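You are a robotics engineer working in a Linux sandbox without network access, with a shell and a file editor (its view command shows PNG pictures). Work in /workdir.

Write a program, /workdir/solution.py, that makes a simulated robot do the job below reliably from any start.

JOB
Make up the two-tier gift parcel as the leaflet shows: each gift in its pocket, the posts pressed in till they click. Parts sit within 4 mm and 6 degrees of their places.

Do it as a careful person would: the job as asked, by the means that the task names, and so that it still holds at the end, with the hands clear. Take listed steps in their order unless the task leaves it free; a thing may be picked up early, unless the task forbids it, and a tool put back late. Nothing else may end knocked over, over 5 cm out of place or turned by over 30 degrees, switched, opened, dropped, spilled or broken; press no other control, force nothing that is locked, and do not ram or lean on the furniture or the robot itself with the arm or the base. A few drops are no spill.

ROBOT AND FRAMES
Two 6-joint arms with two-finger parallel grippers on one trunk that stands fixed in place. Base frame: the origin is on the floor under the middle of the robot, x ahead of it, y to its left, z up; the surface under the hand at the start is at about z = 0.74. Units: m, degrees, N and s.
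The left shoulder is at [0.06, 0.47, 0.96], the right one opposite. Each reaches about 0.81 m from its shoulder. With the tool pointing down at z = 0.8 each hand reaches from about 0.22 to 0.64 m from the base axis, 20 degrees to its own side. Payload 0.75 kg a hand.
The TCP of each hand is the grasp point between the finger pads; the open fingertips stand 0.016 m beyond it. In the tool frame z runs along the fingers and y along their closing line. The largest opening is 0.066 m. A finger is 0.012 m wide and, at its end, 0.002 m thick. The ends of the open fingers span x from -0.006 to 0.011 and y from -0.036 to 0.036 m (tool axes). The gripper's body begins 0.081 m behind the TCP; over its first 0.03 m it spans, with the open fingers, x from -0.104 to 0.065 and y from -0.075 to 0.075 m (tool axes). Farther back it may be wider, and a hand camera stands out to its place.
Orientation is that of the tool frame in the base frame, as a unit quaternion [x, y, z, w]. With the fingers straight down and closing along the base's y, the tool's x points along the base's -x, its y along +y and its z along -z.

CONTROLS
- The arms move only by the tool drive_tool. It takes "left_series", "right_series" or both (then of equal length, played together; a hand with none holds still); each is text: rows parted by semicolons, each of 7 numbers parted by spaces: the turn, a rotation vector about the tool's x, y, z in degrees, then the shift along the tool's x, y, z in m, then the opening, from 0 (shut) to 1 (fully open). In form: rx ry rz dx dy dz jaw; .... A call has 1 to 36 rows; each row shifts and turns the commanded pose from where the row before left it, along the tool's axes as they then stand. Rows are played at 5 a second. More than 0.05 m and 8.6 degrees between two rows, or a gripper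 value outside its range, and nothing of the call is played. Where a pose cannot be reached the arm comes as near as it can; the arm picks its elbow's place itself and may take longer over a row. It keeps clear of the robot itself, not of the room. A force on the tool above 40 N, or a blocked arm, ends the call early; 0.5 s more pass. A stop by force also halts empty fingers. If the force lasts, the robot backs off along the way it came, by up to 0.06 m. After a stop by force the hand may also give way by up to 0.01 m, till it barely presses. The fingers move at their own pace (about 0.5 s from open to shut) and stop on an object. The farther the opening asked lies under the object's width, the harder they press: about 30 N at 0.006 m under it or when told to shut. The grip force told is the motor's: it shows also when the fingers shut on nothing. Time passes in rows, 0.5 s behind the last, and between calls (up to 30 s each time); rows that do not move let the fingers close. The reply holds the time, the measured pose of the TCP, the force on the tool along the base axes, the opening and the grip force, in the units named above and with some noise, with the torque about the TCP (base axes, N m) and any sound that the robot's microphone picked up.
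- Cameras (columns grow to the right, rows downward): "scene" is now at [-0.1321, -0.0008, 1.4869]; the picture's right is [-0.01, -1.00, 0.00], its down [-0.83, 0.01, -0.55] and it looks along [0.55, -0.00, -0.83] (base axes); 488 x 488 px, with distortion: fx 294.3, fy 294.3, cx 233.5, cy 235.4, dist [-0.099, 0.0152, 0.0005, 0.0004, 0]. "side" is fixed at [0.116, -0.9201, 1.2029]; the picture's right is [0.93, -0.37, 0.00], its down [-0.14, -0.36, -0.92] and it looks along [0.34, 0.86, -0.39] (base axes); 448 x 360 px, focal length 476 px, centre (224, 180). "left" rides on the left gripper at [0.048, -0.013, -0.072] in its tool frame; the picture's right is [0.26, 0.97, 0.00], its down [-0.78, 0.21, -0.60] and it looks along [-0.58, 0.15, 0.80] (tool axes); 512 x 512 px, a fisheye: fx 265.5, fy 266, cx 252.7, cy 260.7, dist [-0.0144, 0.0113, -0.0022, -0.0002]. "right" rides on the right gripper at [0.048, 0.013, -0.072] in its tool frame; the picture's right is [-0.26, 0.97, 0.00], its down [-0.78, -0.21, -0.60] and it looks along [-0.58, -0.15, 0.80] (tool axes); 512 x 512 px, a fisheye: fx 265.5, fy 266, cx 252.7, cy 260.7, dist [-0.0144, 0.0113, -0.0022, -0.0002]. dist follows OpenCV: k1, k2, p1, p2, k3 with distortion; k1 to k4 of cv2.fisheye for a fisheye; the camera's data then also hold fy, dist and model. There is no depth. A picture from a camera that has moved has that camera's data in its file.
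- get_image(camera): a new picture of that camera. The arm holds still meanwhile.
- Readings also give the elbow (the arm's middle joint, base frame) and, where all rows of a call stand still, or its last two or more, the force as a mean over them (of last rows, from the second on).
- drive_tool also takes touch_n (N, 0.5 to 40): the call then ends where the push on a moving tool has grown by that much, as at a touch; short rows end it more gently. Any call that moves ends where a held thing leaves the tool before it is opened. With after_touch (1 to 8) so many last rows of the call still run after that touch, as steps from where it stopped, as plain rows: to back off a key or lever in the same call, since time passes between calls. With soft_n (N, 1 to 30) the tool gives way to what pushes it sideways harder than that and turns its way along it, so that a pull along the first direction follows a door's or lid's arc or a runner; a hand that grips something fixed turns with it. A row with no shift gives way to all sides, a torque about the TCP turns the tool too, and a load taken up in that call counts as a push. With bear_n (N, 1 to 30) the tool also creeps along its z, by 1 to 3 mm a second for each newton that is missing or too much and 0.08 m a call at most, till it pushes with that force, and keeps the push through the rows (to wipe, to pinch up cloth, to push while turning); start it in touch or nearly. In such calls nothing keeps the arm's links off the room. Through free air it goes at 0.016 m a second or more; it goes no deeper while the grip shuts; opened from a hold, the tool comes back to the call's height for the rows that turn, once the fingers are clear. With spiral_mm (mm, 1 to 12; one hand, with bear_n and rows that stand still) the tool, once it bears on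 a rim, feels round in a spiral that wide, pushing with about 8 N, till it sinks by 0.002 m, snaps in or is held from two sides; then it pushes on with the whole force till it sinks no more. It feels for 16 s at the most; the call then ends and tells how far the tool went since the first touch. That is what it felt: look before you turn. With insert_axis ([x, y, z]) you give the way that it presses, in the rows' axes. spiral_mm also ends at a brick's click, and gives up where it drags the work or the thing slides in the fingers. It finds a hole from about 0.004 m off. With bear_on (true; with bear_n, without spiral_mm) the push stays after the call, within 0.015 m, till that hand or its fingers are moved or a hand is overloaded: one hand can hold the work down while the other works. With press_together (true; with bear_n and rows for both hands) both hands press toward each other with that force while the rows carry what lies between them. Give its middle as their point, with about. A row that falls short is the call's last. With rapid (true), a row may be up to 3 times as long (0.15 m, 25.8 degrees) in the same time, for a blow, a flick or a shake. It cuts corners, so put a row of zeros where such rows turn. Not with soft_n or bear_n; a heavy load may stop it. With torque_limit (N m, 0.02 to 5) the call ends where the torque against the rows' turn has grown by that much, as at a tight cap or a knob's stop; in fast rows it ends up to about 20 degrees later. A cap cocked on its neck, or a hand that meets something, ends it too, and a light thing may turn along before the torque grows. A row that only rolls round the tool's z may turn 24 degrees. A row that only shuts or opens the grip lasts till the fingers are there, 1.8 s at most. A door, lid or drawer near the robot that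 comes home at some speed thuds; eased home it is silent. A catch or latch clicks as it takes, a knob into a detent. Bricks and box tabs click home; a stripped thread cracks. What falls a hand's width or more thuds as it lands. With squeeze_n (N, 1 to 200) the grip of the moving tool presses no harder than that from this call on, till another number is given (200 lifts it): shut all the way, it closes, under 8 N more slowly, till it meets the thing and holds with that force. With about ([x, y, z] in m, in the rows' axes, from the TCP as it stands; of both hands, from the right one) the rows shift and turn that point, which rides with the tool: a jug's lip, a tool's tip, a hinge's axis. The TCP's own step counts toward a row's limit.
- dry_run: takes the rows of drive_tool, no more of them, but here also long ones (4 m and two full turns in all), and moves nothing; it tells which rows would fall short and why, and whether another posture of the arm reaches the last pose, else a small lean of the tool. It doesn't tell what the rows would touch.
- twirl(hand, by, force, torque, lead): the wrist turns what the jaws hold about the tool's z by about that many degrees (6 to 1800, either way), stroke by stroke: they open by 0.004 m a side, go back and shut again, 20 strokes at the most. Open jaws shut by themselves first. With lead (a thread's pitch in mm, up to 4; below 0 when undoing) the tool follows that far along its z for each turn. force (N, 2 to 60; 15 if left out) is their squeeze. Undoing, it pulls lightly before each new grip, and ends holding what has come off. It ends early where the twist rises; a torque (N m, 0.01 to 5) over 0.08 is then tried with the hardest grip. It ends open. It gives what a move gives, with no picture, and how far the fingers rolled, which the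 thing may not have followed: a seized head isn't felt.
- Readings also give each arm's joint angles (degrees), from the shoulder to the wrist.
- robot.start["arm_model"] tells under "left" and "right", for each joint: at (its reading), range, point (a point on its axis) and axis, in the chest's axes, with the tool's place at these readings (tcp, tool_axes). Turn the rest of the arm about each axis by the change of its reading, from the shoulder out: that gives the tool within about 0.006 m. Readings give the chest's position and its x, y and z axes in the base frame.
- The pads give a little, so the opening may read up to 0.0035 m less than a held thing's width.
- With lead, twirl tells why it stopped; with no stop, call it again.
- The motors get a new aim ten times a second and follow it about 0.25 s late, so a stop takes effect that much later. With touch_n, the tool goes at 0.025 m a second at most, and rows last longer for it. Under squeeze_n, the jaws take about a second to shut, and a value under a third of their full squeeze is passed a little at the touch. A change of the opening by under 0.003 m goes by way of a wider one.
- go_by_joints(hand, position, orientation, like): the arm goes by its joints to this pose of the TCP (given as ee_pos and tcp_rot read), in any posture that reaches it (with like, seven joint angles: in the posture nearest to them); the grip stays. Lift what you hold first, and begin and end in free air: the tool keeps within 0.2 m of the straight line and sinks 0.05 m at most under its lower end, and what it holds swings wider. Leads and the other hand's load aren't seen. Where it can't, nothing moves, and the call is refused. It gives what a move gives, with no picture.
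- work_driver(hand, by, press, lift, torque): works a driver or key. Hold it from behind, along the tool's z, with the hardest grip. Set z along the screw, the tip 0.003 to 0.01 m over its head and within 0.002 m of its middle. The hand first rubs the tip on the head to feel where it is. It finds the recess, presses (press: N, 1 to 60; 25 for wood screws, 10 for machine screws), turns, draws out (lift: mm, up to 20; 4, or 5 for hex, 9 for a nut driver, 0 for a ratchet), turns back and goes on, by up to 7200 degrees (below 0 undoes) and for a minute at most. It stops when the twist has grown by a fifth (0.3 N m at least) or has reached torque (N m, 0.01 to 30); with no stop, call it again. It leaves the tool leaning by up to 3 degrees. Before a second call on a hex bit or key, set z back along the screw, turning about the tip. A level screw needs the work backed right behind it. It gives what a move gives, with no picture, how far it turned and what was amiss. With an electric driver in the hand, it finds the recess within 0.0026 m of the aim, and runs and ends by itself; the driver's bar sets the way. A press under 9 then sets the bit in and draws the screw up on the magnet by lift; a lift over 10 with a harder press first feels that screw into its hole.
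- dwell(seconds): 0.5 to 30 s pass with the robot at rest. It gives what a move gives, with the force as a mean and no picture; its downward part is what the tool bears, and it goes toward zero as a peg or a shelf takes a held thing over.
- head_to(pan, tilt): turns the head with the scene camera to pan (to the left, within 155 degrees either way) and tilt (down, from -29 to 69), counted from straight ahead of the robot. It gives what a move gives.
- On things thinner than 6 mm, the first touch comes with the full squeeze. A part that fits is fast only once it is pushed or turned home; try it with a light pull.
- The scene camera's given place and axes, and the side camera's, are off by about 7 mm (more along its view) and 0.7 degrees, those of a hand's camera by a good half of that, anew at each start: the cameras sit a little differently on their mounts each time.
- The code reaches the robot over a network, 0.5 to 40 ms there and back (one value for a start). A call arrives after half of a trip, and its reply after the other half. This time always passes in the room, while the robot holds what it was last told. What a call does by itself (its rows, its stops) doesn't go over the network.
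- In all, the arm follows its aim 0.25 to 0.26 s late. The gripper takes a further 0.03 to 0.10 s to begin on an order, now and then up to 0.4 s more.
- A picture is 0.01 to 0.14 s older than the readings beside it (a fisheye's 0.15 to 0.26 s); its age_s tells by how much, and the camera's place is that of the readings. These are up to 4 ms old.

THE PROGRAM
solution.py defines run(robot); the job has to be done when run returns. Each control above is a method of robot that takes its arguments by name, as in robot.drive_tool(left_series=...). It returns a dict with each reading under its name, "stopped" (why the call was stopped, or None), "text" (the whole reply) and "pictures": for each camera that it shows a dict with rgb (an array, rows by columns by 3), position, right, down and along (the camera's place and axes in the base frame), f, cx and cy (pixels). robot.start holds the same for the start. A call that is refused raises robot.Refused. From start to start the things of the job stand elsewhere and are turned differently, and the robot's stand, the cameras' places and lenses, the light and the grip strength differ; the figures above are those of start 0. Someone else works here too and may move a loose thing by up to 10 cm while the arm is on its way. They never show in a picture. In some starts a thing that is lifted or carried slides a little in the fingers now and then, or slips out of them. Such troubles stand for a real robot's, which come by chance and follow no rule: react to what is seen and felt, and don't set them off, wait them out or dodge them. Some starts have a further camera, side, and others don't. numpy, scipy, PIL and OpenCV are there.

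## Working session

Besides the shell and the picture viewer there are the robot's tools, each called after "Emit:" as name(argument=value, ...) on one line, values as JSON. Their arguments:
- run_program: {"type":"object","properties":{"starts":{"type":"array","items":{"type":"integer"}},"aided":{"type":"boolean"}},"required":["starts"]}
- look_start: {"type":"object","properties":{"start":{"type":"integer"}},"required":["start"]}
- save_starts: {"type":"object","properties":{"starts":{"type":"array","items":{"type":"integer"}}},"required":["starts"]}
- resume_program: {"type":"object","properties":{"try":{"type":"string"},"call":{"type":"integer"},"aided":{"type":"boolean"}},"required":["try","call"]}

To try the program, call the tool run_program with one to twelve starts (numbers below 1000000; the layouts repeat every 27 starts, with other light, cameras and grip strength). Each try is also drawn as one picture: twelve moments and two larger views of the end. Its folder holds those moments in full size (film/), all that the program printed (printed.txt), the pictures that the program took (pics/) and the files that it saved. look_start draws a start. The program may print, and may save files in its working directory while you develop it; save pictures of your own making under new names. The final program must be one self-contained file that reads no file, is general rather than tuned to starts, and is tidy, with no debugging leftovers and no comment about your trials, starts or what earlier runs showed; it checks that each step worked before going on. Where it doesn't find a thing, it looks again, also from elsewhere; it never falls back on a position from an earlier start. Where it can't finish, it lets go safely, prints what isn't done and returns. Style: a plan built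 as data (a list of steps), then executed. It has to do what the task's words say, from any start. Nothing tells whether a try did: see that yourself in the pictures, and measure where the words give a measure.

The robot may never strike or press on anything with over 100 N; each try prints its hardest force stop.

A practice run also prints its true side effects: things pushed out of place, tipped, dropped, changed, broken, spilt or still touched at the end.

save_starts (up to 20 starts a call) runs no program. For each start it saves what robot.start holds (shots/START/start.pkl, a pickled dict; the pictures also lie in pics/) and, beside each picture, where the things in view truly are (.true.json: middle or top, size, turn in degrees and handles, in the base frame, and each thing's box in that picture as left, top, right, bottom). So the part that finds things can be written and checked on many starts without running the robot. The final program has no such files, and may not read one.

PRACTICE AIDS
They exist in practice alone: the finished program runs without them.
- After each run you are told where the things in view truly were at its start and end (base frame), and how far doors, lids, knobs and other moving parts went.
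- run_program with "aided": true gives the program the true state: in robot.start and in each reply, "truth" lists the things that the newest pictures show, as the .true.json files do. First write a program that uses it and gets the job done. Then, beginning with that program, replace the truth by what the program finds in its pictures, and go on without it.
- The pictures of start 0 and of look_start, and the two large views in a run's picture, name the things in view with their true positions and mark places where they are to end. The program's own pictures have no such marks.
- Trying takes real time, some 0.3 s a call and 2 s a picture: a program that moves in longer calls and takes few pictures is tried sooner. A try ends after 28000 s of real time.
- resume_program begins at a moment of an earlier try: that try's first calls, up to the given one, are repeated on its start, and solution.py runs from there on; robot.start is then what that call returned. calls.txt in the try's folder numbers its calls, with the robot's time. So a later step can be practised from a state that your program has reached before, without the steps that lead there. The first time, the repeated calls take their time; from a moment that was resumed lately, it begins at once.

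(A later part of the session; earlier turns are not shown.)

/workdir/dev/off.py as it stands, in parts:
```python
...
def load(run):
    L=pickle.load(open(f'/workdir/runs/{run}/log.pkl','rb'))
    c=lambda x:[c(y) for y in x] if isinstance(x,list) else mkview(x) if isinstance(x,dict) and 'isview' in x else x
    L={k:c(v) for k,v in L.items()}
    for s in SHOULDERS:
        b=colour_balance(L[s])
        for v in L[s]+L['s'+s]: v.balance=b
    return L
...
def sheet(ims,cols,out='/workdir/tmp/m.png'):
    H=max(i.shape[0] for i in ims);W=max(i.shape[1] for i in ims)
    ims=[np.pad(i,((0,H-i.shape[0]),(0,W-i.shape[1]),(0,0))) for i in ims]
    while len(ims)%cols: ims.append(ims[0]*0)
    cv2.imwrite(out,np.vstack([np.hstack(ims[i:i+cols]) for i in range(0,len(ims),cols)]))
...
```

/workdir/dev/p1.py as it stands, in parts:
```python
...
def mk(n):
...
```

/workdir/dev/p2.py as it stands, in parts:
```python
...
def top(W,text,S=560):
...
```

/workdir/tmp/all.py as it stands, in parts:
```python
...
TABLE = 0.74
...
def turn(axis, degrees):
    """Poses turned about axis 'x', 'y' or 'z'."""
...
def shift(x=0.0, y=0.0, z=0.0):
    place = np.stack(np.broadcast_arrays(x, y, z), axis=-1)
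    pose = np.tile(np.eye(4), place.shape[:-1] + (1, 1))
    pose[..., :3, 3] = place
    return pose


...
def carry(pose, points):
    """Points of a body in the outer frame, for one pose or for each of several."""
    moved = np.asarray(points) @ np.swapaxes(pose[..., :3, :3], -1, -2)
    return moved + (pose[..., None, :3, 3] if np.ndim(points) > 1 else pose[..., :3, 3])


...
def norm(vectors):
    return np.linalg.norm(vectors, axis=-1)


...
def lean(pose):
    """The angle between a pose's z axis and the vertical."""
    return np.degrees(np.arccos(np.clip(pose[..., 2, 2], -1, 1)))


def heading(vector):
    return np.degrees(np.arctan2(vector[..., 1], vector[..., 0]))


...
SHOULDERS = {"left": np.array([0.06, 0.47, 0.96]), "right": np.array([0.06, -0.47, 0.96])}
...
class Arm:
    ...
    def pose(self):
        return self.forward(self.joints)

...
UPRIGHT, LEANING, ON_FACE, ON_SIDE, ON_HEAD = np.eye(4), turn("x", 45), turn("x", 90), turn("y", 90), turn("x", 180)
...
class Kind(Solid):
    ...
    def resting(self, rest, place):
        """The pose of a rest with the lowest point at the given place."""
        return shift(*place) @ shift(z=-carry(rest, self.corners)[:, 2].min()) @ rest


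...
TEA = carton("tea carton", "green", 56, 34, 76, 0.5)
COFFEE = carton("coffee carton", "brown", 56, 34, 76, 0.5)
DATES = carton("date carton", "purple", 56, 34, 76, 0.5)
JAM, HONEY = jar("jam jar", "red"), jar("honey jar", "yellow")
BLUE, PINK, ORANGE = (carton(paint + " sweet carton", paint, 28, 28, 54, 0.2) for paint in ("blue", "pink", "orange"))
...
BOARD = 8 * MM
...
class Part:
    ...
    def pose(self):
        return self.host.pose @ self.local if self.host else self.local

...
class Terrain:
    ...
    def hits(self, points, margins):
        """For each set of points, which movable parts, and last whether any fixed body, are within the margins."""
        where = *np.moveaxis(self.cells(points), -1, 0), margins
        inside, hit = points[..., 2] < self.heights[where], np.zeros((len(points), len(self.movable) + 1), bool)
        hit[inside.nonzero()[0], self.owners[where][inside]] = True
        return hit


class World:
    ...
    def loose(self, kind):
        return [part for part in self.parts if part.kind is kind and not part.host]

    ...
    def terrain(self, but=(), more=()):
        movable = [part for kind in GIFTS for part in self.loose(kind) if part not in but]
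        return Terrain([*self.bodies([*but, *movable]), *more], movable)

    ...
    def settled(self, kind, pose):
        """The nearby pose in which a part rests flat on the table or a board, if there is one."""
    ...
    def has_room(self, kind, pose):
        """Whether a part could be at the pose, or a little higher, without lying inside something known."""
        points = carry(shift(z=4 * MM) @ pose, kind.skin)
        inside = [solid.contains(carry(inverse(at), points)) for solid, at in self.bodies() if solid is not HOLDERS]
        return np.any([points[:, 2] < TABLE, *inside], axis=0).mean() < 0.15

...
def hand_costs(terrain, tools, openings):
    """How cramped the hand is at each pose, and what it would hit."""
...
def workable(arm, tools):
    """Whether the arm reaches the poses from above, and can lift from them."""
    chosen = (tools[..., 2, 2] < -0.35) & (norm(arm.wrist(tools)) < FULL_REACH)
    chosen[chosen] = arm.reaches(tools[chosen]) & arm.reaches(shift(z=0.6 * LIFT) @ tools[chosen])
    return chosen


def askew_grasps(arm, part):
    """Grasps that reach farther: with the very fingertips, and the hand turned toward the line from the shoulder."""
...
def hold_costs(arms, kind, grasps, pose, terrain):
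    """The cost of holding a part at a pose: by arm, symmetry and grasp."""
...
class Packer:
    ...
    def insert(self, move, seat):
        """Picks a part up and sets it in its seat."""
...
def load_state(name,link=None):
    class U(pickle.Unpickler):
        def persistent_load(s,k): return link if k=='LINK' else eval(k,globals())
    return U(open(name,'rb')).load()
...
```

```bash
cd /workdir/dev; cat > /tmp/t2.py <<'E'
import sys; sys.path.insert(0,'/workdir/dev')
from off import *
p=load_state('/workdir/runs/051_start216/cp/675.pkl'); W=p.world; part=W.loose(BLUE)[0]; T=part.pose.copy()
print(T)
for q in W.parts: print(q.kind.name,q.pose[:3,3]*1e3,q.seat is not None)
for k,v in W.fixtures.items(): print(v[:3,3],heading(v[:3,0]))
ter=W.terrain([part]); kind=part.kind
arm=p.arms[0]
grasps=kind.grasps+askew_grasps(arm,part)
print(len(kind.grasps),len(grasps))
tools=T@kind.symmetries[:,None]@np.array([g.pose for g in grasps])
ok=workable(arm,tools); op=np.array([g.opening for g in grasps])
c,h=hand_costs(ter,tools[ok],op[ok.nonzero()[1]])
for (s,i),cc,hh,t in zip(zip(*ok.nonzero()),c,h,tools[ok]):
    g=grasps[i]
    if i<len(kind.grasps) or np.isfinite(cc): print(s,i,'w%.0f'%(g.width*1e3),'skew %.0f'%g.skew,t[:3,2],t[:3,1],'z %.1f'%(t[2,3]*1e3),cc)
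E
python3 /tmp/t2.py | head -120
```

```text
[[ 0.96 -0.01 -0.28  0.59]
 [-0.28 -0.01 -0.96  0.13]
 [ 0.01  1.   -0.01  0.75]
 [ 0.    0.    0.    1.  ]]
large tray [382.43  -0.83 761.27] False
small tray [420.41   0.46 863.11] True
sign [ 505.55 -401.84  769.69] False
tea carton [417.62  65.08 782.65] True
date carton [417.28 -66.92 782.62] True
pink sweet carton [432.53  38.42 875.52] True
pink sweet carton [432.27 -37.58 875.51] True
post [ 389.18 -112.86  799.23] True
blue sweet carton [432.14 -75.58 875.51] True
post [445.75 111.   799.24] True
post [389.75 111.14 799.29] True
post [ 445.18 -113.    799.18] True
jam jar [334.37 -30.71 772.7 ] True
honey jar [334.21 -90.71 772.68] True
arch [ 595.11 -301.79  844.57] False
orange sweet carton [432.4    0.42 875.52] True
honey jar [334.52  29.29 772.72] True
coffee carton [417.45  -0.92 782.63] True
blue sweet carton [591.83 130.04 751.45] False
jam jar [334.67  89.29 772.73] True
[0.49 0.3  0.75] 0.0
[ 0.48 -0.31  0.75] 3.7499999999999996
[ 0.48 -0.31  0.75] 3.7499999999999996
[ 0.72 -0.01  0.74] -1.125
[ 0.48 -0.    0.74] 0.0
[0. 0. 0.] 0.0
273 305
2 223 w54 skew 0 [ 0.74 -0.21 -0.63] [-0.28 -0.96 -0.01] z 751.5 inf
2 224 w54 skew 0 [ 0.74 -0.21 -0.63] [-0.28 -0.96 -0.01] z 755.3 inf
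2 225 w54 skew 0 [ 0.63 -0.17 -0.76] [-0.28 -0.96 -0.01] z 752.2 inf
2 226 w54 skew 0 [ 0.63 -0.17 -0.76] [-0.28 -0.96 -0.01] z 756.7 inf
2 227 w54 skew 0 [ 0.49 -0.13 -0.86] [-0.28 -0.96 -0.01] z 752.8 inf
2 228 w54 skew 0 [ 0.49 -0.13 -0.86] [-0.28 -0.96 -0.01] z 758.0 inf
2 229 w54 skew 0 [ 0.34 -0.09 -0.94] [-0.28 -0.96 -0.01] z 753.4 inf
2 230 w54 skew 0 [ 0.34 -0.09 -0.94] [-0.28 -0.96 -0.01] z 759.0 inf
2 231 w54 skew 0 [ 0.18 -0.04 -0.98] [-0.28 -0.96 -0.01] z 754.0 inf
2 232 w54 skew 0 [ 0.18 -0.04 -0.98] [-0.28 -0.96 -0.01] z 759.9 inf
2 249 w54 skew 0 [ 0.74 -0.21 -0.63] [-0.28 -0.96 -0.01] z 751.4 inf
2 250 w54 skew 0 [ 0.74 -0.21 -0.63] [-0.28 -0.96 -0.01] z 755.2 inf
2 251 w54 skew 0 [ 0.63 -0.17 -0.76] [-0.28 -0.96 -0.01] z 752.1 inf
2 252 w54 skew 0 [ 0.63 -0.17 -0.76] [-0.28 -0.96 -0.01] z 756.6 inf
2 253 w54 skew 0 [ 0.49 -0.13 -0.86] [-0.28 -0.96 -0.01] z 752.7 inf
2 254 w54 skew 0 [ 0.49 -0.13 -0.86] [-0.28 -0.96 -0.01] z 757.9 inf
2 255 w54 skew 0 [ 0.34 -0.09 -0.94] [-0.28 -0.96 -0.01] z 753.3 inf
2 256 w54 skew 0 [ 0.34 -0.09 -0.94] [-0.28 -0.96 -0.01] z 759.0 inf
2 258 w54 skew 0 [ 0.18 -0.04 -0.98] [-0.28 -0.96 -0.01] z 759.8 inf
3 241 w54 skew 0 [ 0.74 -0.21 -0.63] [-0.28 -0.96 -0.01] z 751.5 inf
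3 242 w54 skew 0 [ 0.74 -0.21 -0.63] [-0.28 -0.96 -0.01] z 755.3 inf
3 243 w54 skew 0 [ 0.63 -0.17 -0.76] [-0.28 -0.96 -0.01] z 752.2 inf
3 244 w54 skew 0 [ 0.63 -0.17 -0.76] [-0.28 -0.96 -0.01] z 756.7 inf
3 245 w54 skew 0 [ 0.49 -0.13 -0.86] [-0.28 -0.96 -0.01] z 752.8 inf
3 246 w54 skew 0 [ 0.49 -0.13 -0.86] [-0.28 -0.96 -0.01] z 758.0 inf
3 267 w54 skew 0 [ 0.74 -0.21 -0.63] [-0.28 -0.96 -0.01] z 751.4 inf
3 268 w54 skew 0 [ 0.74 -0.21 -0.63] [-0.28 -0.96 -0.01] z 755.2 inf
3 269 w54 skew 0 [ 0.63 -0.17 -0.76] [-0.28 -0.96 -0.01] z 752.1 inf
3 270 w54 skew 0 [ 0.63 -0.17 -0.76] [-0.28 -0.96 -0.01] z 756.6 inf
3 271 w54 skew 0 [ 0.49 -0.13 -0.86] [-0.28 -0.96 -0.01] z 752.7 inf
3 272 w54 skew 0 [ 0.49 -0.13 -0.86] [-0.28 -0.96 -0.01] z 757.9 inf
```

```bash
cd /workdir/dev; cat src/a_head.py; cat src/d_arm.py; cat p5.py
```

```text
"""Makes up the two-tier gift parcel of the leaflet.

Lengths are in metres and angles in degrees; a pose is a 4 x 4 matrix in the base frame.
"""
import contextlib
import copy
import functools
import itertools
from collections import Counter
from dataclasses import dataclass, replace

import cv2
import numpy as np
from scipy.optimize import least_squares
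from scipy.spatial import ConvexHull, cKDTree
from scipy.spatial.transform import Rotation

cv2.setNumThreads(1)

MM = 0.001
TABLE = 0.74


class Trouble(Exception):
    """A step did not work."""


class Shifted(Trouble):
    """A part is a little away from where a move was planned for."""



# ---------------------------------------------------------------- arms

UPPER_ARM = np.array([0.06, 0.0, 0.3])
FOREARM = 0.3
HAND = 0.2
FULL_REACH = 0.6
OPENING = 0.066
JOINT_RANGES = np.array([[-95, -60, 0, -130, 13, -163], [95, 69.5, 150, 130, 118, 163]])
# By how much the command must lead each joint to keep it turning down (first row) or up, and
# what each metre of the arm's extension and each newton of load add to that.
LEADS = np.array([[-0.12, -0.7, -0.9, -0.22, -0.38, -0.3], [0.12, 0.35, 0.1, 0.22, 0.35, 0.3]])
LEADS_BY_EXTENSION = np.array([[0, -3.6, 0, 0, 0, 0], [0, -1.15, 0, 0, 0, 0]])
LEADS_BY_LOAD = np.array([[0, -0.26, -0.07, 0, 0, 0], [0, -0.08, -0.05, 0, 0, 0]])
RELUCTANCE = np.diag([3.0, 1.0, 6.0, 2.5, 1.0, 1.0])      # of each joint, to be used for fine steps
SHOULDERS = {"left": np.array([0.06, 0.47, 0.96]), "right": np.array([0.06, -0.47, 0.96])}
PARKED = {"left": np.array([5.0, -20, 105, 0, 90, 0]), "right": np.array([-5.0, -20, 105, 0, 90, 0])}
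HOME = 6 * MM       # a part that stops less than this above its goal has found its way in
TOUCH = 5.0         # newtons: a push that the joints' friction cannot feign
FIRM = 22.0         # newtons: the hardest push that a part is given


def chain(joints):
    """The tool's pose as seen from the shoulder."""
    q = np.moveaxis(joints, -1, 0)
    return (turn("z", q[0]) @ turn("y", q[1]) @ shift(*UPPER_ARM) @ turn("y", q[2]) @ shift(z=FOREARM)
            @ turn("z", q[3]) @ turn("y", q[4]) @ turn("z", q[5]) @ shift(z=HAND))


def unchain(pose):
    wrist, upper = pose[..., :3, 3] - HAND * pose[..., :3, 2], norm(UPPER_ARM)
    crook = np.arctan2(UPPER_ARM[0], UPPER_ARM[2])
    bend = np.arccos(np.clip((norm(wrist) ** 2 - upper ** 2 - FOREARM ** 2) / (2 * upper * FOREARM), -1, 1))
    rise = np.arctan2(norm(wrist[..., :2]), wrist[..., 2])
    rise = rise - np.arctan2(FOREARM * np.sin(bend), upper + FOREARM * np.cos(bend))
    q1, q2, q3 = heading(wrist), np.degrees(rise - crook), np.degrees(bend + crook)
    hand = turn("y", -q2 - q3) @ turn("z", -q1) @ pose
    roll = np.degrees(np.arctan2(hand[..., 2, 1], -hand[..., 2, 0]))
    return np.stack([q1, q2, q3, heading(hand[..., :3, 2]), lean(hand), roll], axis=-1)


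def camera_pose(picture):
    pose = shift(*picture["position"])
    pose[:3, :3] = Rotation.from_matrix(np.c_[picture["right"], picture["down"], picture["along"]]).as_matrix()
    return pose


class Link:
    """The robot, with its newest readings."""

    def __init__(self, robot):
        self.robot, self.reply, self.clicks = robot, robot.start, 0

    def call(self, control, **arguments):
        try:
            self.reply = getattr(self.robot, control)(**arguments)
        except self.robot.Refused as refusal:
            raise Trouble(f"{control} was refused: {refusal}") from refusal
        self.clicks += any(line.startswith("heard") and ("snap" in line or "click" in line)
                           for line in self.reply["text"].splitlines())

    def picture(self, camera):
        return self.robot.get_image(camera=camera)["pictures"][camera]


class Arm:
    """One arm: its calibration, and motion that allows for joint friction.

    Joint angles are those that the motors read; poses are true ones unless called told or aim.
    """

    def __init__(self, link, side):
        self.link, self.side, self.shoulder = link, side, SHOULDERS[side]
        self.base = self.told_base = shift(*self.shoulder)
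        self.mount = self.told_mount = inverse(self.told_pose) @ camera_pose(self.reply["pictures"][side])
        self.flange = np.eye(4)
        self.balance = 1.0              # gains that undo the camera's colour cast
        self.offsets = np.zeros(6)      # true joint angles less the read ones
        self.aim = self.told_pose       # the commanded pose
        self.aim_known = False
        self.jaw = 1.0
        self.load = None                # the part in the hand
        self.held_width = 0.0
        self.learnt_leads = LEADS.copy()

    def forward(self, joints):
        return self.base @ chain(joints + self.offsets) @ self.flange

    def solve(self, pose):
        return unchain(inverse(self.base) @ pose @ inverse(self.flange)) - self.offsets

    def told_joints(self, pose):
        return unchain(inverse(self.told_base) @ pose)

    def wrist(self, pose):
        """From the shoulder to the wrist."""
        return carry(pose @ inverse(self.flange), [0, 0, -HAND]) - self.base[:3, 3]

    def reaches(self, pose):
        """Whether the pose lies within reach and well away from joint ends and a straight wrist."""
        joints, wrist = self.solve(pose), self.wrist(pose)
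        return ((norm(wrist) < FULL_REACH) & (norm(wrist[..., :2]) > 0.17)
                & (joints == np.clip(joints, *JOINT_RANGES)).all(-1))

    def nearest(self, pose):
        """Joint angles for a pose. A lack of reach is made up by tilting the hand, then by drawing it in."""
        wrist = self.wrist(pose)
        pivot = shift(*(pose[..., :3, 3] - [0, 0, 0.04]).T) @ turn("z", heading(wrist))
        pose = pivot @ turn("y", -np.clip(np.degrees((norm(wrist) - FULL_REACH) / HAND), 0, 4)) @ inverse(pivot) @ pose
        wrist, lowest_elbow = self.wrist(pose), carry(turn("y", JOINT_RANGES[1, 1] + self.offsets[1]), UPPER_ARM)
        drop = np.clip(lowest_elbow[2] - wrist[..., 2], 0, FOREARM)
        span = np.minimum(np.sqrt(FULL_REACH ** 2 - wrist[..., 2] ** 2),
                          lowest_elbow[0] + np.sqrt(FOREARM ** 2 - drop ** 2))
        excess = np.maximum(norm(wrist[..., :2]) - span, 0)
        return np.clip(self.solve(shift(*(-unit(wrist[..., :2]).T * excess)) @ pose), *JOINT_RANGES)

    def strain(self, poses):
        """How awkward the poses are for the arm."""
        q = self.solve(poses).T
        return (0.7 * ((180 - lean(poses)) / 50) ** 2 + np.maximum(norm(self.wrist(poses)) - 0.585, 0) / 0.012
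                + 0.3 * (q[3] / 90) ** 2 + 0.3 * (q[5] / 160) ** 4
                + np.maximum(22 - q[4], 0) / 12 + np.maximum(q[4] - 112, 0) / 10 + np.maximum(q[1] - 64, 0) / 6)

    def skin(self, joints, opening):
        """Points on the hand, the forearm and the load."""
        poses = self.forward(joints)
        load = [carry(self.load.local, self.load.kind.shell)] if self.load else []
        forearm = self.base @ chain(joints * [1, 1, 1, 0, 0, 0]) @ shift(z=-HAND)
        return np.concatenate([carry(poses, np.vstack([BODY_SKIN, finger_skin(opening), *load])),
                               carry(forearm, block((-45, 45), (-35, 0, 35), range(-300, 1, 30)))], axis=-2)

    def bodies(self):
        return [(HAND_BODY, self.pose), *fingers_at(self.pose, self.width)]

    @property
    def reply(self):
        return self.link.reply

    @property
    def told_pose(self):
        pose = shift(*self.reply[self.side + "_ee_pos"])
        pose[:3, :3] = Rotation.from_quat(self.reply[self.side + "_tcp_rot"]).as_matrix()
        return pose

    @property
    def joints(self):
        return self.told_joints(self.told_pose)

    @property
    def pose(self):
        return self.forward(self.joints)

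    @property
    def lead(self):
        return self.told_joints(self.aim) - self.joints

    @property
    def width(self):
        return self.reply[self.side + "_grip_width"]

    @property
    def holds(self):
        return self.width > 0.5 * self.held_width

    @property
    def push(self):
        return self.reply[self.side + "_force"][2]

    def bears(self, push):
        """Whether the tool presses down so hard; the wrist can feign that, unless the shoulder is stalled too."""
        stalled = self.lead[1] > self.leads(self.joints)[1, 1] + 0.15
        return self.push > push + 7 * (not stalled)

    def play(self, commands, rests=0):
        """Plays commanded joint angles as rows."""
        rows, poses, aim = [], [], self.aim
        for goal in self.told_base @ chain(np.reshape(commands, (-1, 6))):
            step = untwist(inverse(aim) @ goal)
            count = int(max(norm(step[:3]) / 0.048, np.degrees(norm(step[3:])) / 8.3)) + 1
            for left in range(count, 0, -1):
                step = untwist(inverse(aim) @ goal) / left
                row = np.r_[np.degrees(step[3:]).round(1), step[:3].round(4)]
                aim = aim @ twist(np.r_[row[3:], np.radians(row[:3])])
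                rows.append(row)
                poses.append(aim)
        rows += [np.zeros(6)] * rests
        poses += [aim] * rests
        for start in range(0, len(rows), 36):
            series = ";".join(" ".join(f"{value:.4f}" for value in (*row, self.jaw)) for row in rows[start:start + 36])
            self.link.call("drive_tool", **{self.side + "_series": series})
            self.aim = poses[start:start + 36][-1]
            if self.reply["stopped"] or "out of reach" in self.reply["text"]:
                trace('  TEXT',[l for l in self.reply['text'].splitlines() if 'reach' in l or 'stopped' in l],len(rows),[self.told_joints(p) for p in poses[start:start+36][::3]],self.joints)  #D
                self.aim, self.aim_known = self.told_pose, False
                raise Trouble(self.reply["stopped"] or f"the {self.side} arm fell short")
            if self.load and not self.holds:
                raise Trouble(f"the {self.load.kind.name} has slipped out of the fingers")

    def leads(self, joints):
        """The leads at which the joints turn down, and up."""
        weight = self.load.kind.weight if self.load else 0.0
        return self.learnt_leads + LEADS_BY_EXTENSION * norm(chain(joints)[:2, 3]) + LEADS_BY_LOAD * weight

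    def follow(self, path, rests=0, learn=False, trim=0.0):
        """Moves through joint angles, the command leading each joint by its friction; gives their shortfall."""
        lead, last, way, commands = np.clip(self.lead, *self.leads(self.joints) + trim), self.joints, np.zeros(6), []
        for joints in path:
            moves = abs(joints - last) > 0.04
            way = np.where(moves, np.sign(joints - last), way)
            last = np.where(moves, joints, last)
            lead = np.select([way < 0, way > 0], self.leads(joints) + trim, lead)
            commands.append(joints + lead)
        self.play(commands, rests)
        if learn:
            ran = (path[-1] - path[len(path) // 2]) * way > 0.4
            self.learnt_leads += 0.15 * np.clip(self.lead - lead, -0.6, 0.6) * ran * [way < 0, way > 0]
        return path[-1] - self.joints

    def slide(self, *goals, step=10 * MM, swivel=4.0, **options):
        """Moves the tool along straight lines, by at most a step and a swivel in each row."""
        poses = [self.pose]
        for goal in goals:
            count = max(norm(goal[:3, 3] - poses[-1][:3, 3]) / step, angle_between(goal, poses[-1]) / swivel)
            poses += list(between(poses[-1], goal, int(count) + 1))
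        return self.follow(self.nearest(np.array(poses[1:])), **options)

    def poise(self, goal, depth):
        """Brings the load to just above the rim behind which its goal lies, the shoulder going down."""
        entry = self.nearest(shift(z=depth) @ goal @ inverse(self.load.local))
        entry[1] -= np.degrees(12 * MM / norm((goal[:3, 3] - self.shoulder)[:2]))
        self.follow(np.r_[np.linspace(self.joints, entry - [0, 0.3, 0, 0, 0, 0], 5)[1:], [entry]], rests=1)

    def miss(self, goal, mark):
        """How far the load is from its goal, measured at a mark on the goal, and how each joint changes that."""
        tools = self.forward(self.joints + np.r_[np.zeros((1, 6)), 0.1 * np.eye(6)])
        marks = tools @ self.load.local @ inverse(goal) @ mark
        errors = np.c_[marks[:, :3, 3] - mark[:3, 3], untwist(marks @ inverse(mark))[:, 3:]]
        return errors[0], (errors[1:] - errors[0]).T / 0.1

    def creep(self, slopes, weights, wanted, drop):
        """One small step: the shoulder lowers the load, while the other joints shift and turn it as wanted."""
        weighted = (slopes - np.outer(slopes[:, 1] / slopes[2, 1], slopes[2])).T * weights
        change = np.linalg.solve(weighted @ weighted.T + RELUCTANCE ** 2, weighted @ (wanted * weights))
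        change[1] = max(-(drop + slopes[2] @ change) / slopes[2, 1], 0)
        self.play(self.told_joints(self.aim) + change)

    def land(self, goal, depth, push=TOUCH, lowest=-8 * MM):
        """Lowers the load to its goal, which lies a depth below a rim, till it meets the push or is lowest.

        On the way, the point at which it will meet the rim is trimmed. Where it bears on the rim, it is
        eased off and set a little aside. Tells how far above the goal it has stopped.
        """
        corners = carry(goal, self.load.kind.corners) - goal[:3, 3]
        foot = shift(z=corners[:, 2].min()) @ goal
        half_length = norm(corners[:, :2]).max() if self.load.kind.turns else 0.0
        weights, patience = np.array([1, 1, 0, 0.01, 0.01, half_length]) / (0.1 * MM), 8
        nudges = np.r_[np.zeros((1, 6)), np.c_[ring(0.8 * MM, 5), ring(0.007, 5)[:, [2, 2, 1]]][[0, 2, 4, 1, 3]]]
        for _ in range(90):
            error, slopes = self.miss(goal, foot)
            height, arc = error[2] - depth, slopes[:, 1] / slopes[2, 1]
            astray = error - arc * max(height, 0) - nudges[0]
            trace('   land h%.1f'%(height*1e3),astray[:2]*1e3,np.degrees(astray[3:]),'F',self.reply[self.side+'_force'],self.lead[1:3])  #D
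            if error[2] < lowest:
                break
            if self.bears(push - self.load.kind.weight):
                if not depth or error[2] < HOME or len(nudges) == 1:
                    break
                trace('  peck h%.1f'%(height*1e3),error[:2]*1e3,'%.1f'%np.degrees(error[5]))  #D
                self.follow(self.joints + np.outer([2, 3, 3, 2], [0, MM / slopes[2, 1], 0, 0, 0, 0]))
                nudges, patience = nudges[1:], 6
            elif height < -3 * MM:
                self.creep(slopes, weights, arc * 3 * MM - 0.15 * astray, 3 * MM)
            else:
                wait = depth > 0 and 0 < height < 4 * MM and norm(astray * weights) > 5.5 and patience > 0
                patience -= wait
                self.creep(slopes, weights, -0.6 * astray, 0.0 if wait else 2 * MM)
        return error[2]

    def press_home(self, clicks):
        """Presses the load down till more than so many clicks have been heard; tells whether they have."""
        for _ in range(15):
            if self.link.clicks > clicks or self.push > FIRM:
                break
            self.play(self.told_joints(self.aim) + [0, 0.3, 0.13, 0, 0, 0])
            trace('  press',self.push,self.link.clicks-clicks)  #D
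        return self.link.clicks > clicks

    def wedge(self, goal, angle):
        """Turns a load whose two legs hang in holes till they lie against opposite walls, so that it cannot lean."""
        for share in 0.5, 0.5, 0, 0:
            error, slopes = self.miss(goal, goal)
            trace('   wedge',error[:3]*1e3,np.degrees(error[3:]),'F',self.reply[self.side+'_force'],self.lead)  #D
            wanted = np.r_[-0.5 * error[:5], np.radians(share * angle)]
            self.creep(slopes, np.array([1, 1, 0, 0.01, 0.01, 0.1]) / (0.1 * MM), wanted, 0.0)

    def anchor(self):
        """Gives the arm an absolute command, so that its aim is known exactly. Needs free air."""
        if not self.aim_known:
            aim = self.told_pose
            self.link.call("go_by_joints", hand=self.side, position=self.reply[self.side + "_ee_pos"],
                           orientation=self.reply[self.side + "_tcp_rot"])
            self.aim, self.aim_known = aim, True

    def set_jaw(self, width, rests=2):
        self.jaw = float(np.clip(width / OPENING, 0, 1))
        self.play([], rests)

from p2 import *
import re
num=lambda f:int(re.findall(r'\d+',f)[-1])
def state(r,n=None):
    r=glob.glob('/workdir/runs/'+r)[0]
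    p=load_state(r+'/cp/%d.pkl'%n if n else sorted(glob.glob(r+'/cp/*.pkl'),key=num)[1],Link(R(0))); p.__class__=P
    if WALLS not in p.world.fixtures: p.world.fixtures,p.world.edge=find_fixtures(load_state(min(glob.glob(r+'/survey_*.pkl'),key=num)))
    return p
if __name__=='__main__':
  for a in sys.argv[1:]:
    if a!='v': r,*n=a.split(':'); sim(state(r,*map(int,n)),a)
```

```bash
cd /workdir/dev; sed -n 68,222p src/j_packer.py
```

```text
        if abs(self.other(arm).joints - PARKED[self.other(arm).side]).max() > 8 and joints is not PARKED[arm.side]:
            self.park(self.other(arm), more)
        arm.follow(self.route(arm, arm.joints, joints, Terrain([*self.world.bodies([arm.load]), *more])), rests=2)
        if norm(arm.skin(arm.joints, OPENING) - arm.skin(joints, OPENING))[:len(BODY_SKIN)].max() > 14 * MM:
            trace('  ASTRAY',arm.joints-joints)  #D
            arm.aim_known = False
            arm.anchor()
            arm.slide(arm.forward(joints), rests=2)

    def park(self, arm, more=()):
        self.travel(arm, PARKED[arm.side], more)

    def look(self, arm):
        return View(self.link.picture(arm.side), arm)

    def look_at(self, arm, target, bearing=0):
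        """A view of a point, as nearly as can be from the given side of the arm."""
        terrain = Terrain([*self.world.bodies(), UNKNOWN])
        tools, bearings, costs = viewpoints(arm, target, 55, 0.25)
        for joints in arm.solve(tools[np.argsort(costs + abs(bearings - bearing) / 30)]):
            skin = arm.skin(joints[None], OPENING)
            if not terrain.hits(skin, 3).any() and (self.world.fixtures or (abs(skin[..., :2]) < BLIND_REACH).all()):
                arm.set_jaw(OPENING, rests=0)
                self.travel(arm, joints, [UNKNOWN])
                return [self.look(arm)]
        return []

    def watch(self, holder, rim):
        """Two views of an arm's load and of the rim below it, taken by the other arm from unlike sides."""
        arm, part, terrain = self.other(holder), holder.load, Terrain(self.world.bodies())
        marks = carry(part.pose, part.kind.skin)
        marks = marks[marks[:, 2] <= np.percentile(marks[:, 2], 30) + 5 * MM]
        marks = np.r_[marks, marks * [1, 1, 0] + [0, 0, rim + 3 * MM]]
        stroke = holder.nearest(shift(z=np.arange(-0.03, 0.07, 0.03)) @ holder.pose)
        taken = cKDTree(np.vstack(holder.skin(stroke, OPENING)))

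        def meets(joints):
            return np.isfinite(taken.query(arm.skin(joints, OPENING), distance_upper_bound=ARM_GAP)[0]).any(1)

        target = np.r_[marks.mean(0)[:2], marks[:, 2].min()]
        tools, bearings, costs = viewpoints(arm, target, 40, 0.14 + 0.7 * part.kind.radius)
        postures, screens = arm.solve(tools), [*self.world.screens([part]), *holder.bodies()]
        costs[terrain.hits(arm.skin(postures, OPENING), 3).any(1) | meets(postures)] = np.inf
        for index in np.flatnonzero(np.isfinite(costs)):
            costs[index] += 8 * hidden(carry(tools[index], arm.mount[:3, 3]), marks, screens).mean()
        alike, views = 6 * np.cos(np.radians(bearings[:, None] - bearings)) ** 2, []
        with_other = (alike + costs).min(1, initial=np.inf)
        arm.set_jaw(OPENING, rests=0)
        while len(views) < 2 and np.isfinite(costs).any():
            index = (costs + with_other).argmin()
            costs[index], path = np.inf, self.route(arm, arm.joints, postures[index], terrain)
            if not meets(np.r_[path, self.route(arm, postures[index], PARKED[arm.side], terrain)]).any():
                arm.follow(path, rests=2)
                views.append(self.look(arm))
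                with_other = alike[index]
        return views

    def other(self, arm):
        return self.arms[arm is self.arms[0]]

    def nearest_arm(self, pose):
        return min(self.arms, key=lambda arm: norm(arm.shoulder - pose[:3, 3]))

    # ------------------------------------------------------------ getting to know the table

    def spot_trays(self, side):
        """The rough poses of the trays, from the head's camera."""
        self.link.call("head_to", pan=8 * side, tilt=48)
        scene, poses = View(self.link.picture("scene")), {}
        for tray, ground in (LARGE_TRAY, TABLE), (SMALL_TRAY, TABLE + BOARD):
            poses[tray] = spot_tray(scene, tray, ground + tray.foot, list(poses.items()))
        return poses

    def calibrate(self, side):
        """Finds the trays, and from many views of them the errors of the arms and their cameras."""
        for arm in self.arms:
            arm.anchor()
            self.swing(arm, PARKED[arm.side])
        poses, sightings = self.spot_trays(side), []
        left, right = self.arms
        for arm, counts in (right, {SMALL_TRAY: 4, LARGE_TRAY: 6}), (left, {LARGE_TRAY: 8}):
            views = []
            for tray, count in counts.items():
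                for joints in calibration_postures(arm, poses[tray][:3, 3], count):
                    self.swing(arm, joints)
                    views.append(self.look(arm))
                    found = sight_tray(views[-1], tray, poses[tray])
                    if found.quality > 0.5:
                        sightings.append((arm, views[-1], tray, found))
            calibrate_mount(arm, views)
            arm.balance = colour_balance(views)
            if arm is right:
                self.swing(arm, PARKED[arm.side])
        self.world.parts = [Part(tray, pose) for tray, pose in calibrate_arms(self.arms, sightings, poses)]
        for arm, view, _, _ in sightings:
            view.attach(arm)
        return [view for _, view, _, _ in sightings]

    def survey(self):
        """Looks over the whole table, checks the known parts and seeks the others."""
        world, side = self.world, np.sin(2 * self.surveys)
        self.surveys += 1
        views = [] if world.parts else self.calibrate(side)
        for arm in self.arms:
            for place in SURVEY[arm.side]:
                views += self.look_at(arm, np.r_[place, TABLE + 0.02], 35 * side)
        fixtures, edge = find_fixtures(views)
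        if world.under_way:
            del fixtures[LEAFLET]
        else:
            world.edge = edge
        world.fixtures.update(fixtures)
        keep('survey',views)  #D
        large, small, *others = world.parts
        for tray in [small] if small.seat else [large, small]:
            if not world.refit(tray, views) and not world.shows_contents(tray, views):
                views += self.find_again(tray, views)
        if small.seat:
            large.pose, small.local = small.pose @ inverse(small.seat.local), small.seat.local
        for tray in {part.host for part in others if part.seat and not world.covered(part)}:
            views += self.look_round(tray)
        for part in others:
            world.confirm(part, views)
        doubtful = world.seek(views, 1.2 * SURE, world.seek(views, 1.5 * SURE))
        for (_, pose), bearing in itertools.product(doubtful, (-50, 0, 50)):
            views += self.look_at(self.nearest_arm(pose), pose[:3, 3], bearing)
        if doubtful: keep('survey',views)  #D
        world.seek(views, 0.75 * SURE, doubtful)
        if world.lacking():
            raise Trouble(f"a {world.lacking()[0].name} is not found")

    def look_round(self, tray):
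        """Views of a tray from four sides."""
        return [view for arm, side in itertools.product(self.arms[::-1], (-45, 45))
                for view in self.look_at(arm, tray.pose[:3, 3], side)]

    def find_again(self, tray, views):
        """Finds a tray that the views do not show well where it stood; gives the closer views taken for that."""
        others = [body for body in self.world.bodies([tray, tray.host]) if isinstance(body[0], Tray)]
        yaws = heading(tray.pose[:3, 0]) + np.arange(-60, 61, 3)
        for tray.pose in match_tray(views, tray.kind, tray.pose[2, 3], yaws, others)[1], tray.pose:
            closer = self.look_round(tray)
            if self.world.refit(tray, closer):
                return closer
        raise Trouble(f"the {tray.kind.name} is not found")

    def inspect(self, seats):
        """Looks at the parcel from four sides, and checks that the parts sit in their seats."""
        parts = [part for part in self.world.parts if part.seat in seats and not self.world.covered(part)]
        if parts:
            views = self.look_round(parts[0].host)
            self.world.refit(parts[0].host, views)
            for part in parts:
                self.world.confirm(part, views)
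                if not part.seat:
```

```bash
cd /workdir/dev; cat p2.py; cat p1.py; ls /workdir/shots | tr '\n' ' '; nproc
```

```text
from p1 import *
COL={'green':(60,140,60),'brown':(30,60,110),'purple':(140,40,120),'blue':(220,120,40),'pink':(180,140,250),'orange':(0,140,255),'red':(30,30,210),'yellow':(0,210,230),'bamboo':(60,160,200),'wine':(40,40,140),'gold':(60,160,200)}
def top(W,text,S=560):
    im=np.full((int(.78*S),int(1.2*S),3),255,np.uint8); px=lambda P:np.int32(np.c_[(.62-P[:,1])*S,(.86-P[:,0])*S])
    cv2.polylines(im,[px(carry(W.edge,np.array([[0,-1,0],[0,1,0]])))],0,(0,0,0))
    for so,T in sorted(W.bodies(),key=lambda b:isinstance(b[0],Kind)):
        for i,pc in enumerate(so.pieces):
            h=cv2.convexHull(px(carry(T,pc)))
            if isinstance(so,Painted): cv2.fillConvexPoly(im,h,COL[so.paints[0]])
            else: cv2.polylines(im,[h],1,(90,90,90))
        if isinstance(so,Tray):
            for H in so.hollows: cv2.polylines(im,[cv2.convexHull(px(carry(T,so.rims[H][0])))],1,(0,120,0))
    for sh in SHOULDERS.values():
        for r in(.6,.7): cv2.circle(im,tuple(int(v) for v in px(sh[None])[0]),int(r*S),(230,200,200))
    cv2.putText(im,text,(5,20),0,.7,(0,0,0),2); return im
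if __name__=='__main__': sheet([top(mk(int(n)).world,n,420) for n in sys.argv[1:]],3)
from off import *
import off as O
sys.path.insert(0,'/workdir/tmp'); import truth
class R:
    Refused=KeyError
    def __init__(s,n): s.start=pickle.load(open(f'/workdir/shots/{n}/start.pkl','rb'))
LOG=[]
class P(Packer):
    def set_down(s,m): m.part.pose=m.way[-1]
    def insert(s,m,seat): m.part.pose=m.way[-1]; m.part.attach(s.world.tray(seat.tray),seat)
    def inspect(s,*a): pass
    def pick(s,m): m.part.pose=m.way[-1]; raise StopIteration
def tm(m,tag):
    T=[m.part.pose@m.grasp.pose,m.way[-1]@m.grasp.pose]
    if tag=='site': LOG.append('site(%.0f %.0f %.0f c%.1f b%d %s t%.0f)'%(*m.way[-1][:2,3]*1e3,heading(m.way[-1][:3,0]),m.cost,len(m.blockers),m.arm.side[0],180-lean(T[0])))
    elif m.cost>4.6 or tag=='aside' or 'v' in sys.argv: LOG.append('%s%s:%s%.1f[%.0f,%.0f]%s'%('-'*(tag=='aside'),m.part.kind.name[:3],m.arm.side[0].upper(),m.cost,*(180-lean(t) for t in T),'b'*len(m.blockers)))
O.trace_move=tm
def mk(n):
    p=P(R(n)); W=p.world; T=truth.load(n); a=[t for t in T if 'arch' in t['name']][0]
    B=shift(*a['centre'][:2],.748)@turn('z',a['yaw']+90)@shift(-.12); bx,by=round(B[0,3]+.12,2)-.12,round(B[1,3]*20)/20
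    W.fixtures={GIFT_BOARD:shift(bx,by+.604,.748),PARTS_BOARD:B,HOLDERS:B,LEAFLET:shift(bx+.227,by+.29,.74),WALLS:shift(bx,by+.302,.74),TRUNK:np.eye(4)}; W.edge=shift(bx-.2,0,.74)
    sw=[BLUE,PINK,ORANGE,PINK,BLUE]
    for t in T:
        n_=t['name']; k=sw.pop() if 'sweet' in n_ else next((k for w,k in(('large',LARGE_TRAY),('small rattan',SMALL_TRAY),('tea',TEA),('coffee',COFFEE),('date',DATES),('jam',JAM),('honey',HONEY),('sign',SIGN),('arch',ARCH)) if w in n_),None)
        if not k: continue
        X=tpose(t)
        if t['tilt']>30: X=X@turn('x',t['tilt'])
        if isinstance(k,Tray) or k is ARCH: X[2,3]=k.foot+(.74 if k is LARGE_TRAY else .748)
        W.parts.append(Part(k,X))
    W.parts+=[Part(POST,B@POST.resting(UPRIGHT,q)) for q in HOLDER_PLACES[POST]]
    return p
def sim(p,n):
    LOG.clear(); t0=time.time()
    for w,skill,*args in PLAN[1:]:
        try: skill.__name__ in("inspect","stand_clear") or skill(p,*args)
        except StopIteration: pass
        except Trouble as e: LOG.append('!!!'+str(e))
    print(n,'%.0fs'%(time.time()-t0),*LOG,flush=True)
if __name__=='__main__':
  for n in [int(a) for a in sys.argv[1:] if a!='v']: sim(mk(n),n)
0 1 10 11 12 13 14 15 16 17 18 19 2 20 21 22 23 24 25 26 3 4 5 6 7 8 9 2
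```

```bash
cd /workdir/dev; cat > /tmp/t3.py <<'E'
import sys; sys.path.insert(0,'/workdir/dev')
from p2 import *
for n in range(27):
    for t in truth.load(n):
        if t['tilt']>30: print(n,t['name'],np.array(t['centre'])*1e3,t['yaw'],t['tilt'],'d %.3f'%norm((np.array(t['centre'])-SHOULDERS['left'])[:2]))
p=load_state('/workdir/runs/051_start216/cp/675.pkl')
sheet([top(p.world,'216',600),top(mk(0).world,'0',600)],2)
E
python3 /tmp/t3.py; grep -n -i "blue" /workdir/runs/051_start216/out.txt | head -40
```

```text
0 sweet carton [583. 133. 754.] -103.0 90 d 0.622
0 sweet carton [348. 482. 754.] 101.0 90 d 0.288
2 small honey jar [567. 394. 762.] 7.0 90 d 0.513
2 sweet carton [675.  62. 767.] -123.0 50 d 0.738
4 sweet carton [505. 430. 754.] 169.0 90 d 0.447
9 sweet carton [668. 377. 754.] 56.0 90 d 0.615
11 date carton [704. 423. 757.] 91.0 90 d 0.646
13 coffee carton [710. 353. 757.] -117.0 90 d 0.660
13 sweet carton [487. 487. 754.] 2.0 90 d 0.427
16 sweet carton [634. 388. 754.] -65.0 90 d 0.580
18 sweet carton [630. 160. 754.] -54.0 90 d 0.649
22 tea carton [448. 547. 757.] -168.0 90 d 0.396
23 coffee carton [319.  63. 757.] 1.0 90 d 0.482
25 sweet carton [642. 124. 754.] 178.0 90 d 0.677
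26 tea carton [653. 311. 757.] -71.0 90 d 0.614
26 sweet carton [489. 372. 754.] 176.0 90 d 0.440
15:  find blue sweet carton 0.60 [533.9 139.1 765.3] lean 0 +
26:  find blue sweet carton 0.42 [591.5 130.3 751.9] lean 92 
28:  find blue sweet carton 0.41 [591.1 130.5 752.6] lean 89 
31:  find blue sweet carton 0.55 [591.8 130.  751.5] lean 91 +
537:== CP 536 blue sweet carton t 898.4 cpu 112 03:43:43
538: FILL blue sweet carton left cost 4.4 w28 (534 139 l0 y80) tilt 30 (429 -77 l0 y90) tilt 30 
539:  refit blue sweet carton 1 0.76 [ 0.2 -0.3  1.3  0.1  0.4 -0. ]  
570:  LANDED blue sweet carton short 1.1 [ 1.1 -1.   1.1  0.1  0.4 -0. ]
571:  sits blue sweet carton 1 0.81 [ 0.3 -1.8 -0.6  0.4  0.4  0.4] 
676:== CP 675 blue sweet carton t 1117.5 cpu 123 03:46:58
677:Could not put the sweets in the small tray: no way is found to bring the blue sweet carton to its place.
689:  sits blue sweet carton 5 0.65 [-0.1 -0.2  0.2  0.2 -0.2 -0.4] 
696:  refit blue sweet carton 6 0.57 [-0.3  0.   1.4 -0.6  0.9 -0.4]  
707:== CP 714 blue sweet carton t 1212.8 cpu 136 03:48:19
708: FILL blue sweet carton left cost 12.8 w54 (592 130 l90 y-17) tilt 20 (398 378 l90 y150) tilt 20 
709:  refit blue sweet carton 1 0.70 [ 1.1  0.3  0.6  0.   0.1 -0.5]  
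725:  refit blue sweet carton 1 0.83 [-0.4 -0.1  1.3 -0.4 -0.4  0.1]  
727: FILL blue sweet carton left cost 5.6 w28 (396 378 l90 y150) tilt 54 (433 75 l0 y-0) tilt 36 
728:  refit blue sweet carton 1 0.69 [ 0.1  0.1 -0.9  0.  -0.   0.1]  
759:  LANDED blue sweet carton short 0.5 [1.2 0.1 0.5 0.3 0.6 0.3]
760:  sits blue sweet carton 1 0.82 [ 0.6 -0.2 -0.6 -0.1  0.4  1.2] 
814:  sits blue sweet carton 4 0.70 [ 0.2 -0.8 -0.3  0.3 -0.  -0.3] 
818:  sits blue sweet carton 4 0.81 [ 1.1  0.4 -0.2 -0.1 -0.3  0.3] 
```

View /workdir/tmp/m.png

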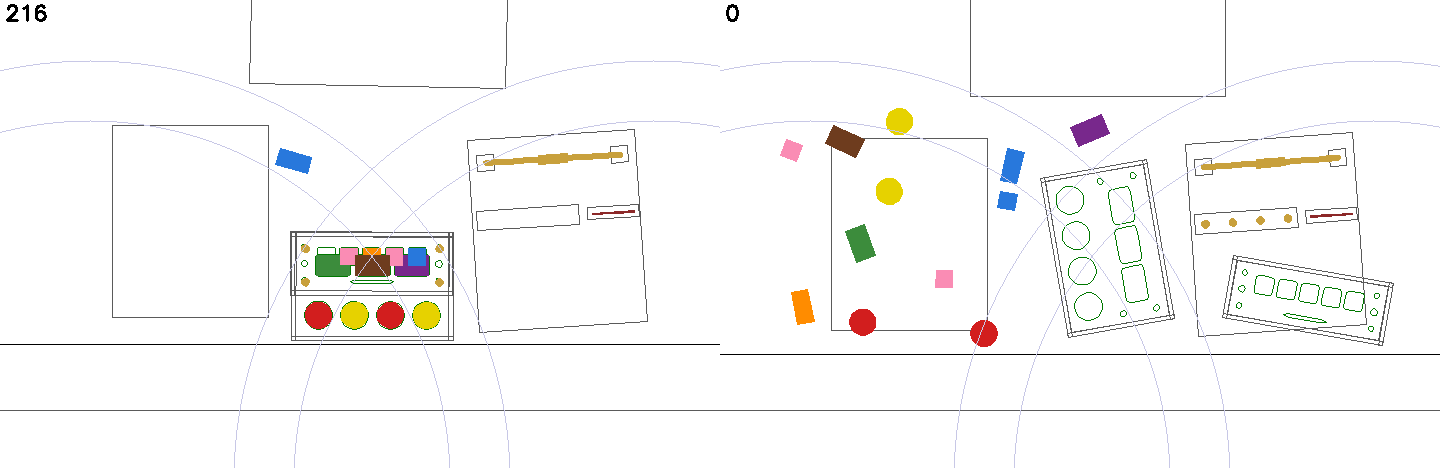

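```bash
cd /workdir/dev; cat > cov.py <<'E'
# share of random poses of gifts for which there is no grasp
from p2 import *
p=load_state('/workdir/runs/051_start216/cp/675.pkl'); W=p.world; part=W.loose(BLUE)[0]; W.parts.remove(part)
W.parts=[q for q in W.parts if not q.seat or q.seat.kind in (TEA,COFFEE,DATES) or 'full' in sys.argv]
ter=W.terrain(); rng=np.random.default_rng(1); ims=[]
for kind,rest,name in (BLUE,ON_FACE,'sweet lying'),(TEA,ON_FACE,'tea face'),(TEA,ON_SIDE,'tea side'),(JAM,ON_FACE,'jar lying'),(BLUE,UPRIGHT,'sweet up'),(TEA,UPRIGHT,'tea up'):
    S=420; im=top(W,name,S); res=[]; t0=time.time()
    while len(res)<400:
        xy=rng.uniform((.31,0),(.73,.56)); T=shift(*xy,0)@turn('z',rng.uniform(0,360))
        for z in TABLE,TABLE+BOARD:
            P=W.settled(kind,T@kind.resting(rest,(0,0,z)))
            if P is not None: break
        if P is None or not W.has_room(kind,P) or ter.hits(carry(shift(z=.003)@P,kind.points)[None],0).any(): continue
        q=Part(kind,P); far=[a for a in p.arms if norm(P[:3,3]-a.shoulder)>O.__dict__.get('FAR',0.6)]
        g=kind.grasps+[x for a in far for x in askew_grasps(a,q)]
        c=(hold_costs(p.arms,kind,g,P,ter)+[x.cost for x in g]).min(); d=norm((P[:3,3]-SHOULDERS['left'])[:2]); res.append((d,c))
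        ax=P[:3,2] if lean(P)>30 else P[:3,0]; E=np.array([P[:3,3]-.012*ax,P[:3,3]+.012*ax]); u=np.int32(np.c_[(.62-E[:,1])*S,(.86-E[:,0])*S])
        cv2.line(im,tuple(map(int,u[0])),tuple(map(int,u[1])),(0,0,255) if np.isinf(c) else (0,170,0),2 if np.isinf(c) else 1)
    r=np.array(res); print(name,'%.0fs'%(time.time()-t0),[(a,'%d/%d'%(np.isinf(r[m,1]).sum(),m.sum())) for a,b in zip((0,.3,.5,.55,.6,.65,.7,.75),(.3,.5,.55,.6,.65,.7,.75,1)) for m in [(r[:,0]>a)&(r[:,0]<=b)]],flush=True); ims.append(im[:260,:330])
sheet([cv2.resize(i,None,fx=1.5,fy=1.5) for i in ims],3)
E
python3 cov.py
```

```text
sweet lying 21s [(0, '0/7'), (0.3, '0/179'), (0.5, '0/42'), (0.55, '0/44'), (0.6, '1/58'), (0.65, '2/49'), (0.7, '2/20'), (0.75, '1/1')]
tea face 12s [(0, '0/10'), (0.3, '0/180'), (0.5, '0/52'), (0.55, '1/47'), (0.6, '11/35'), (0.65, '22/59'), (0.7, '3/13'), (0.75, '4/4')]
tea side 16s [(0, '0/12'), (0.3, '0/178'), (0.5, '0/42'), (0.55, '0/46'), (0.6, '4/43'), (0.65, '16/58'), (0.7, '7/19'), (0.75, '2/2')]
jar lying 38s [(0, '0/19'), (0.3, '0/150'), (0.5, '0/46'), (0.55, '0/49'), (0.6, '0/53'), (0.65, '1/52'), (0.7, '9/27'), (0.75, '3/4')]
sweet up 25s [(0, '0/14'), (0.3, '0/141'), (0.5, '0/47'), (0.55, '0/55'), (0.6, '1/63'), (0.65, '0/48'), (0.7, '0/26'), (0.75, '5/6')]
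tea up 29s [(0, '0/15'), (0.3, '0/160'), (0.5, '0/54'), (0.55, '0/61'), (0.6, '0/52'), (0.65, '0/48'), (0.7, '0/8'), (0.75, '0/2')]
```

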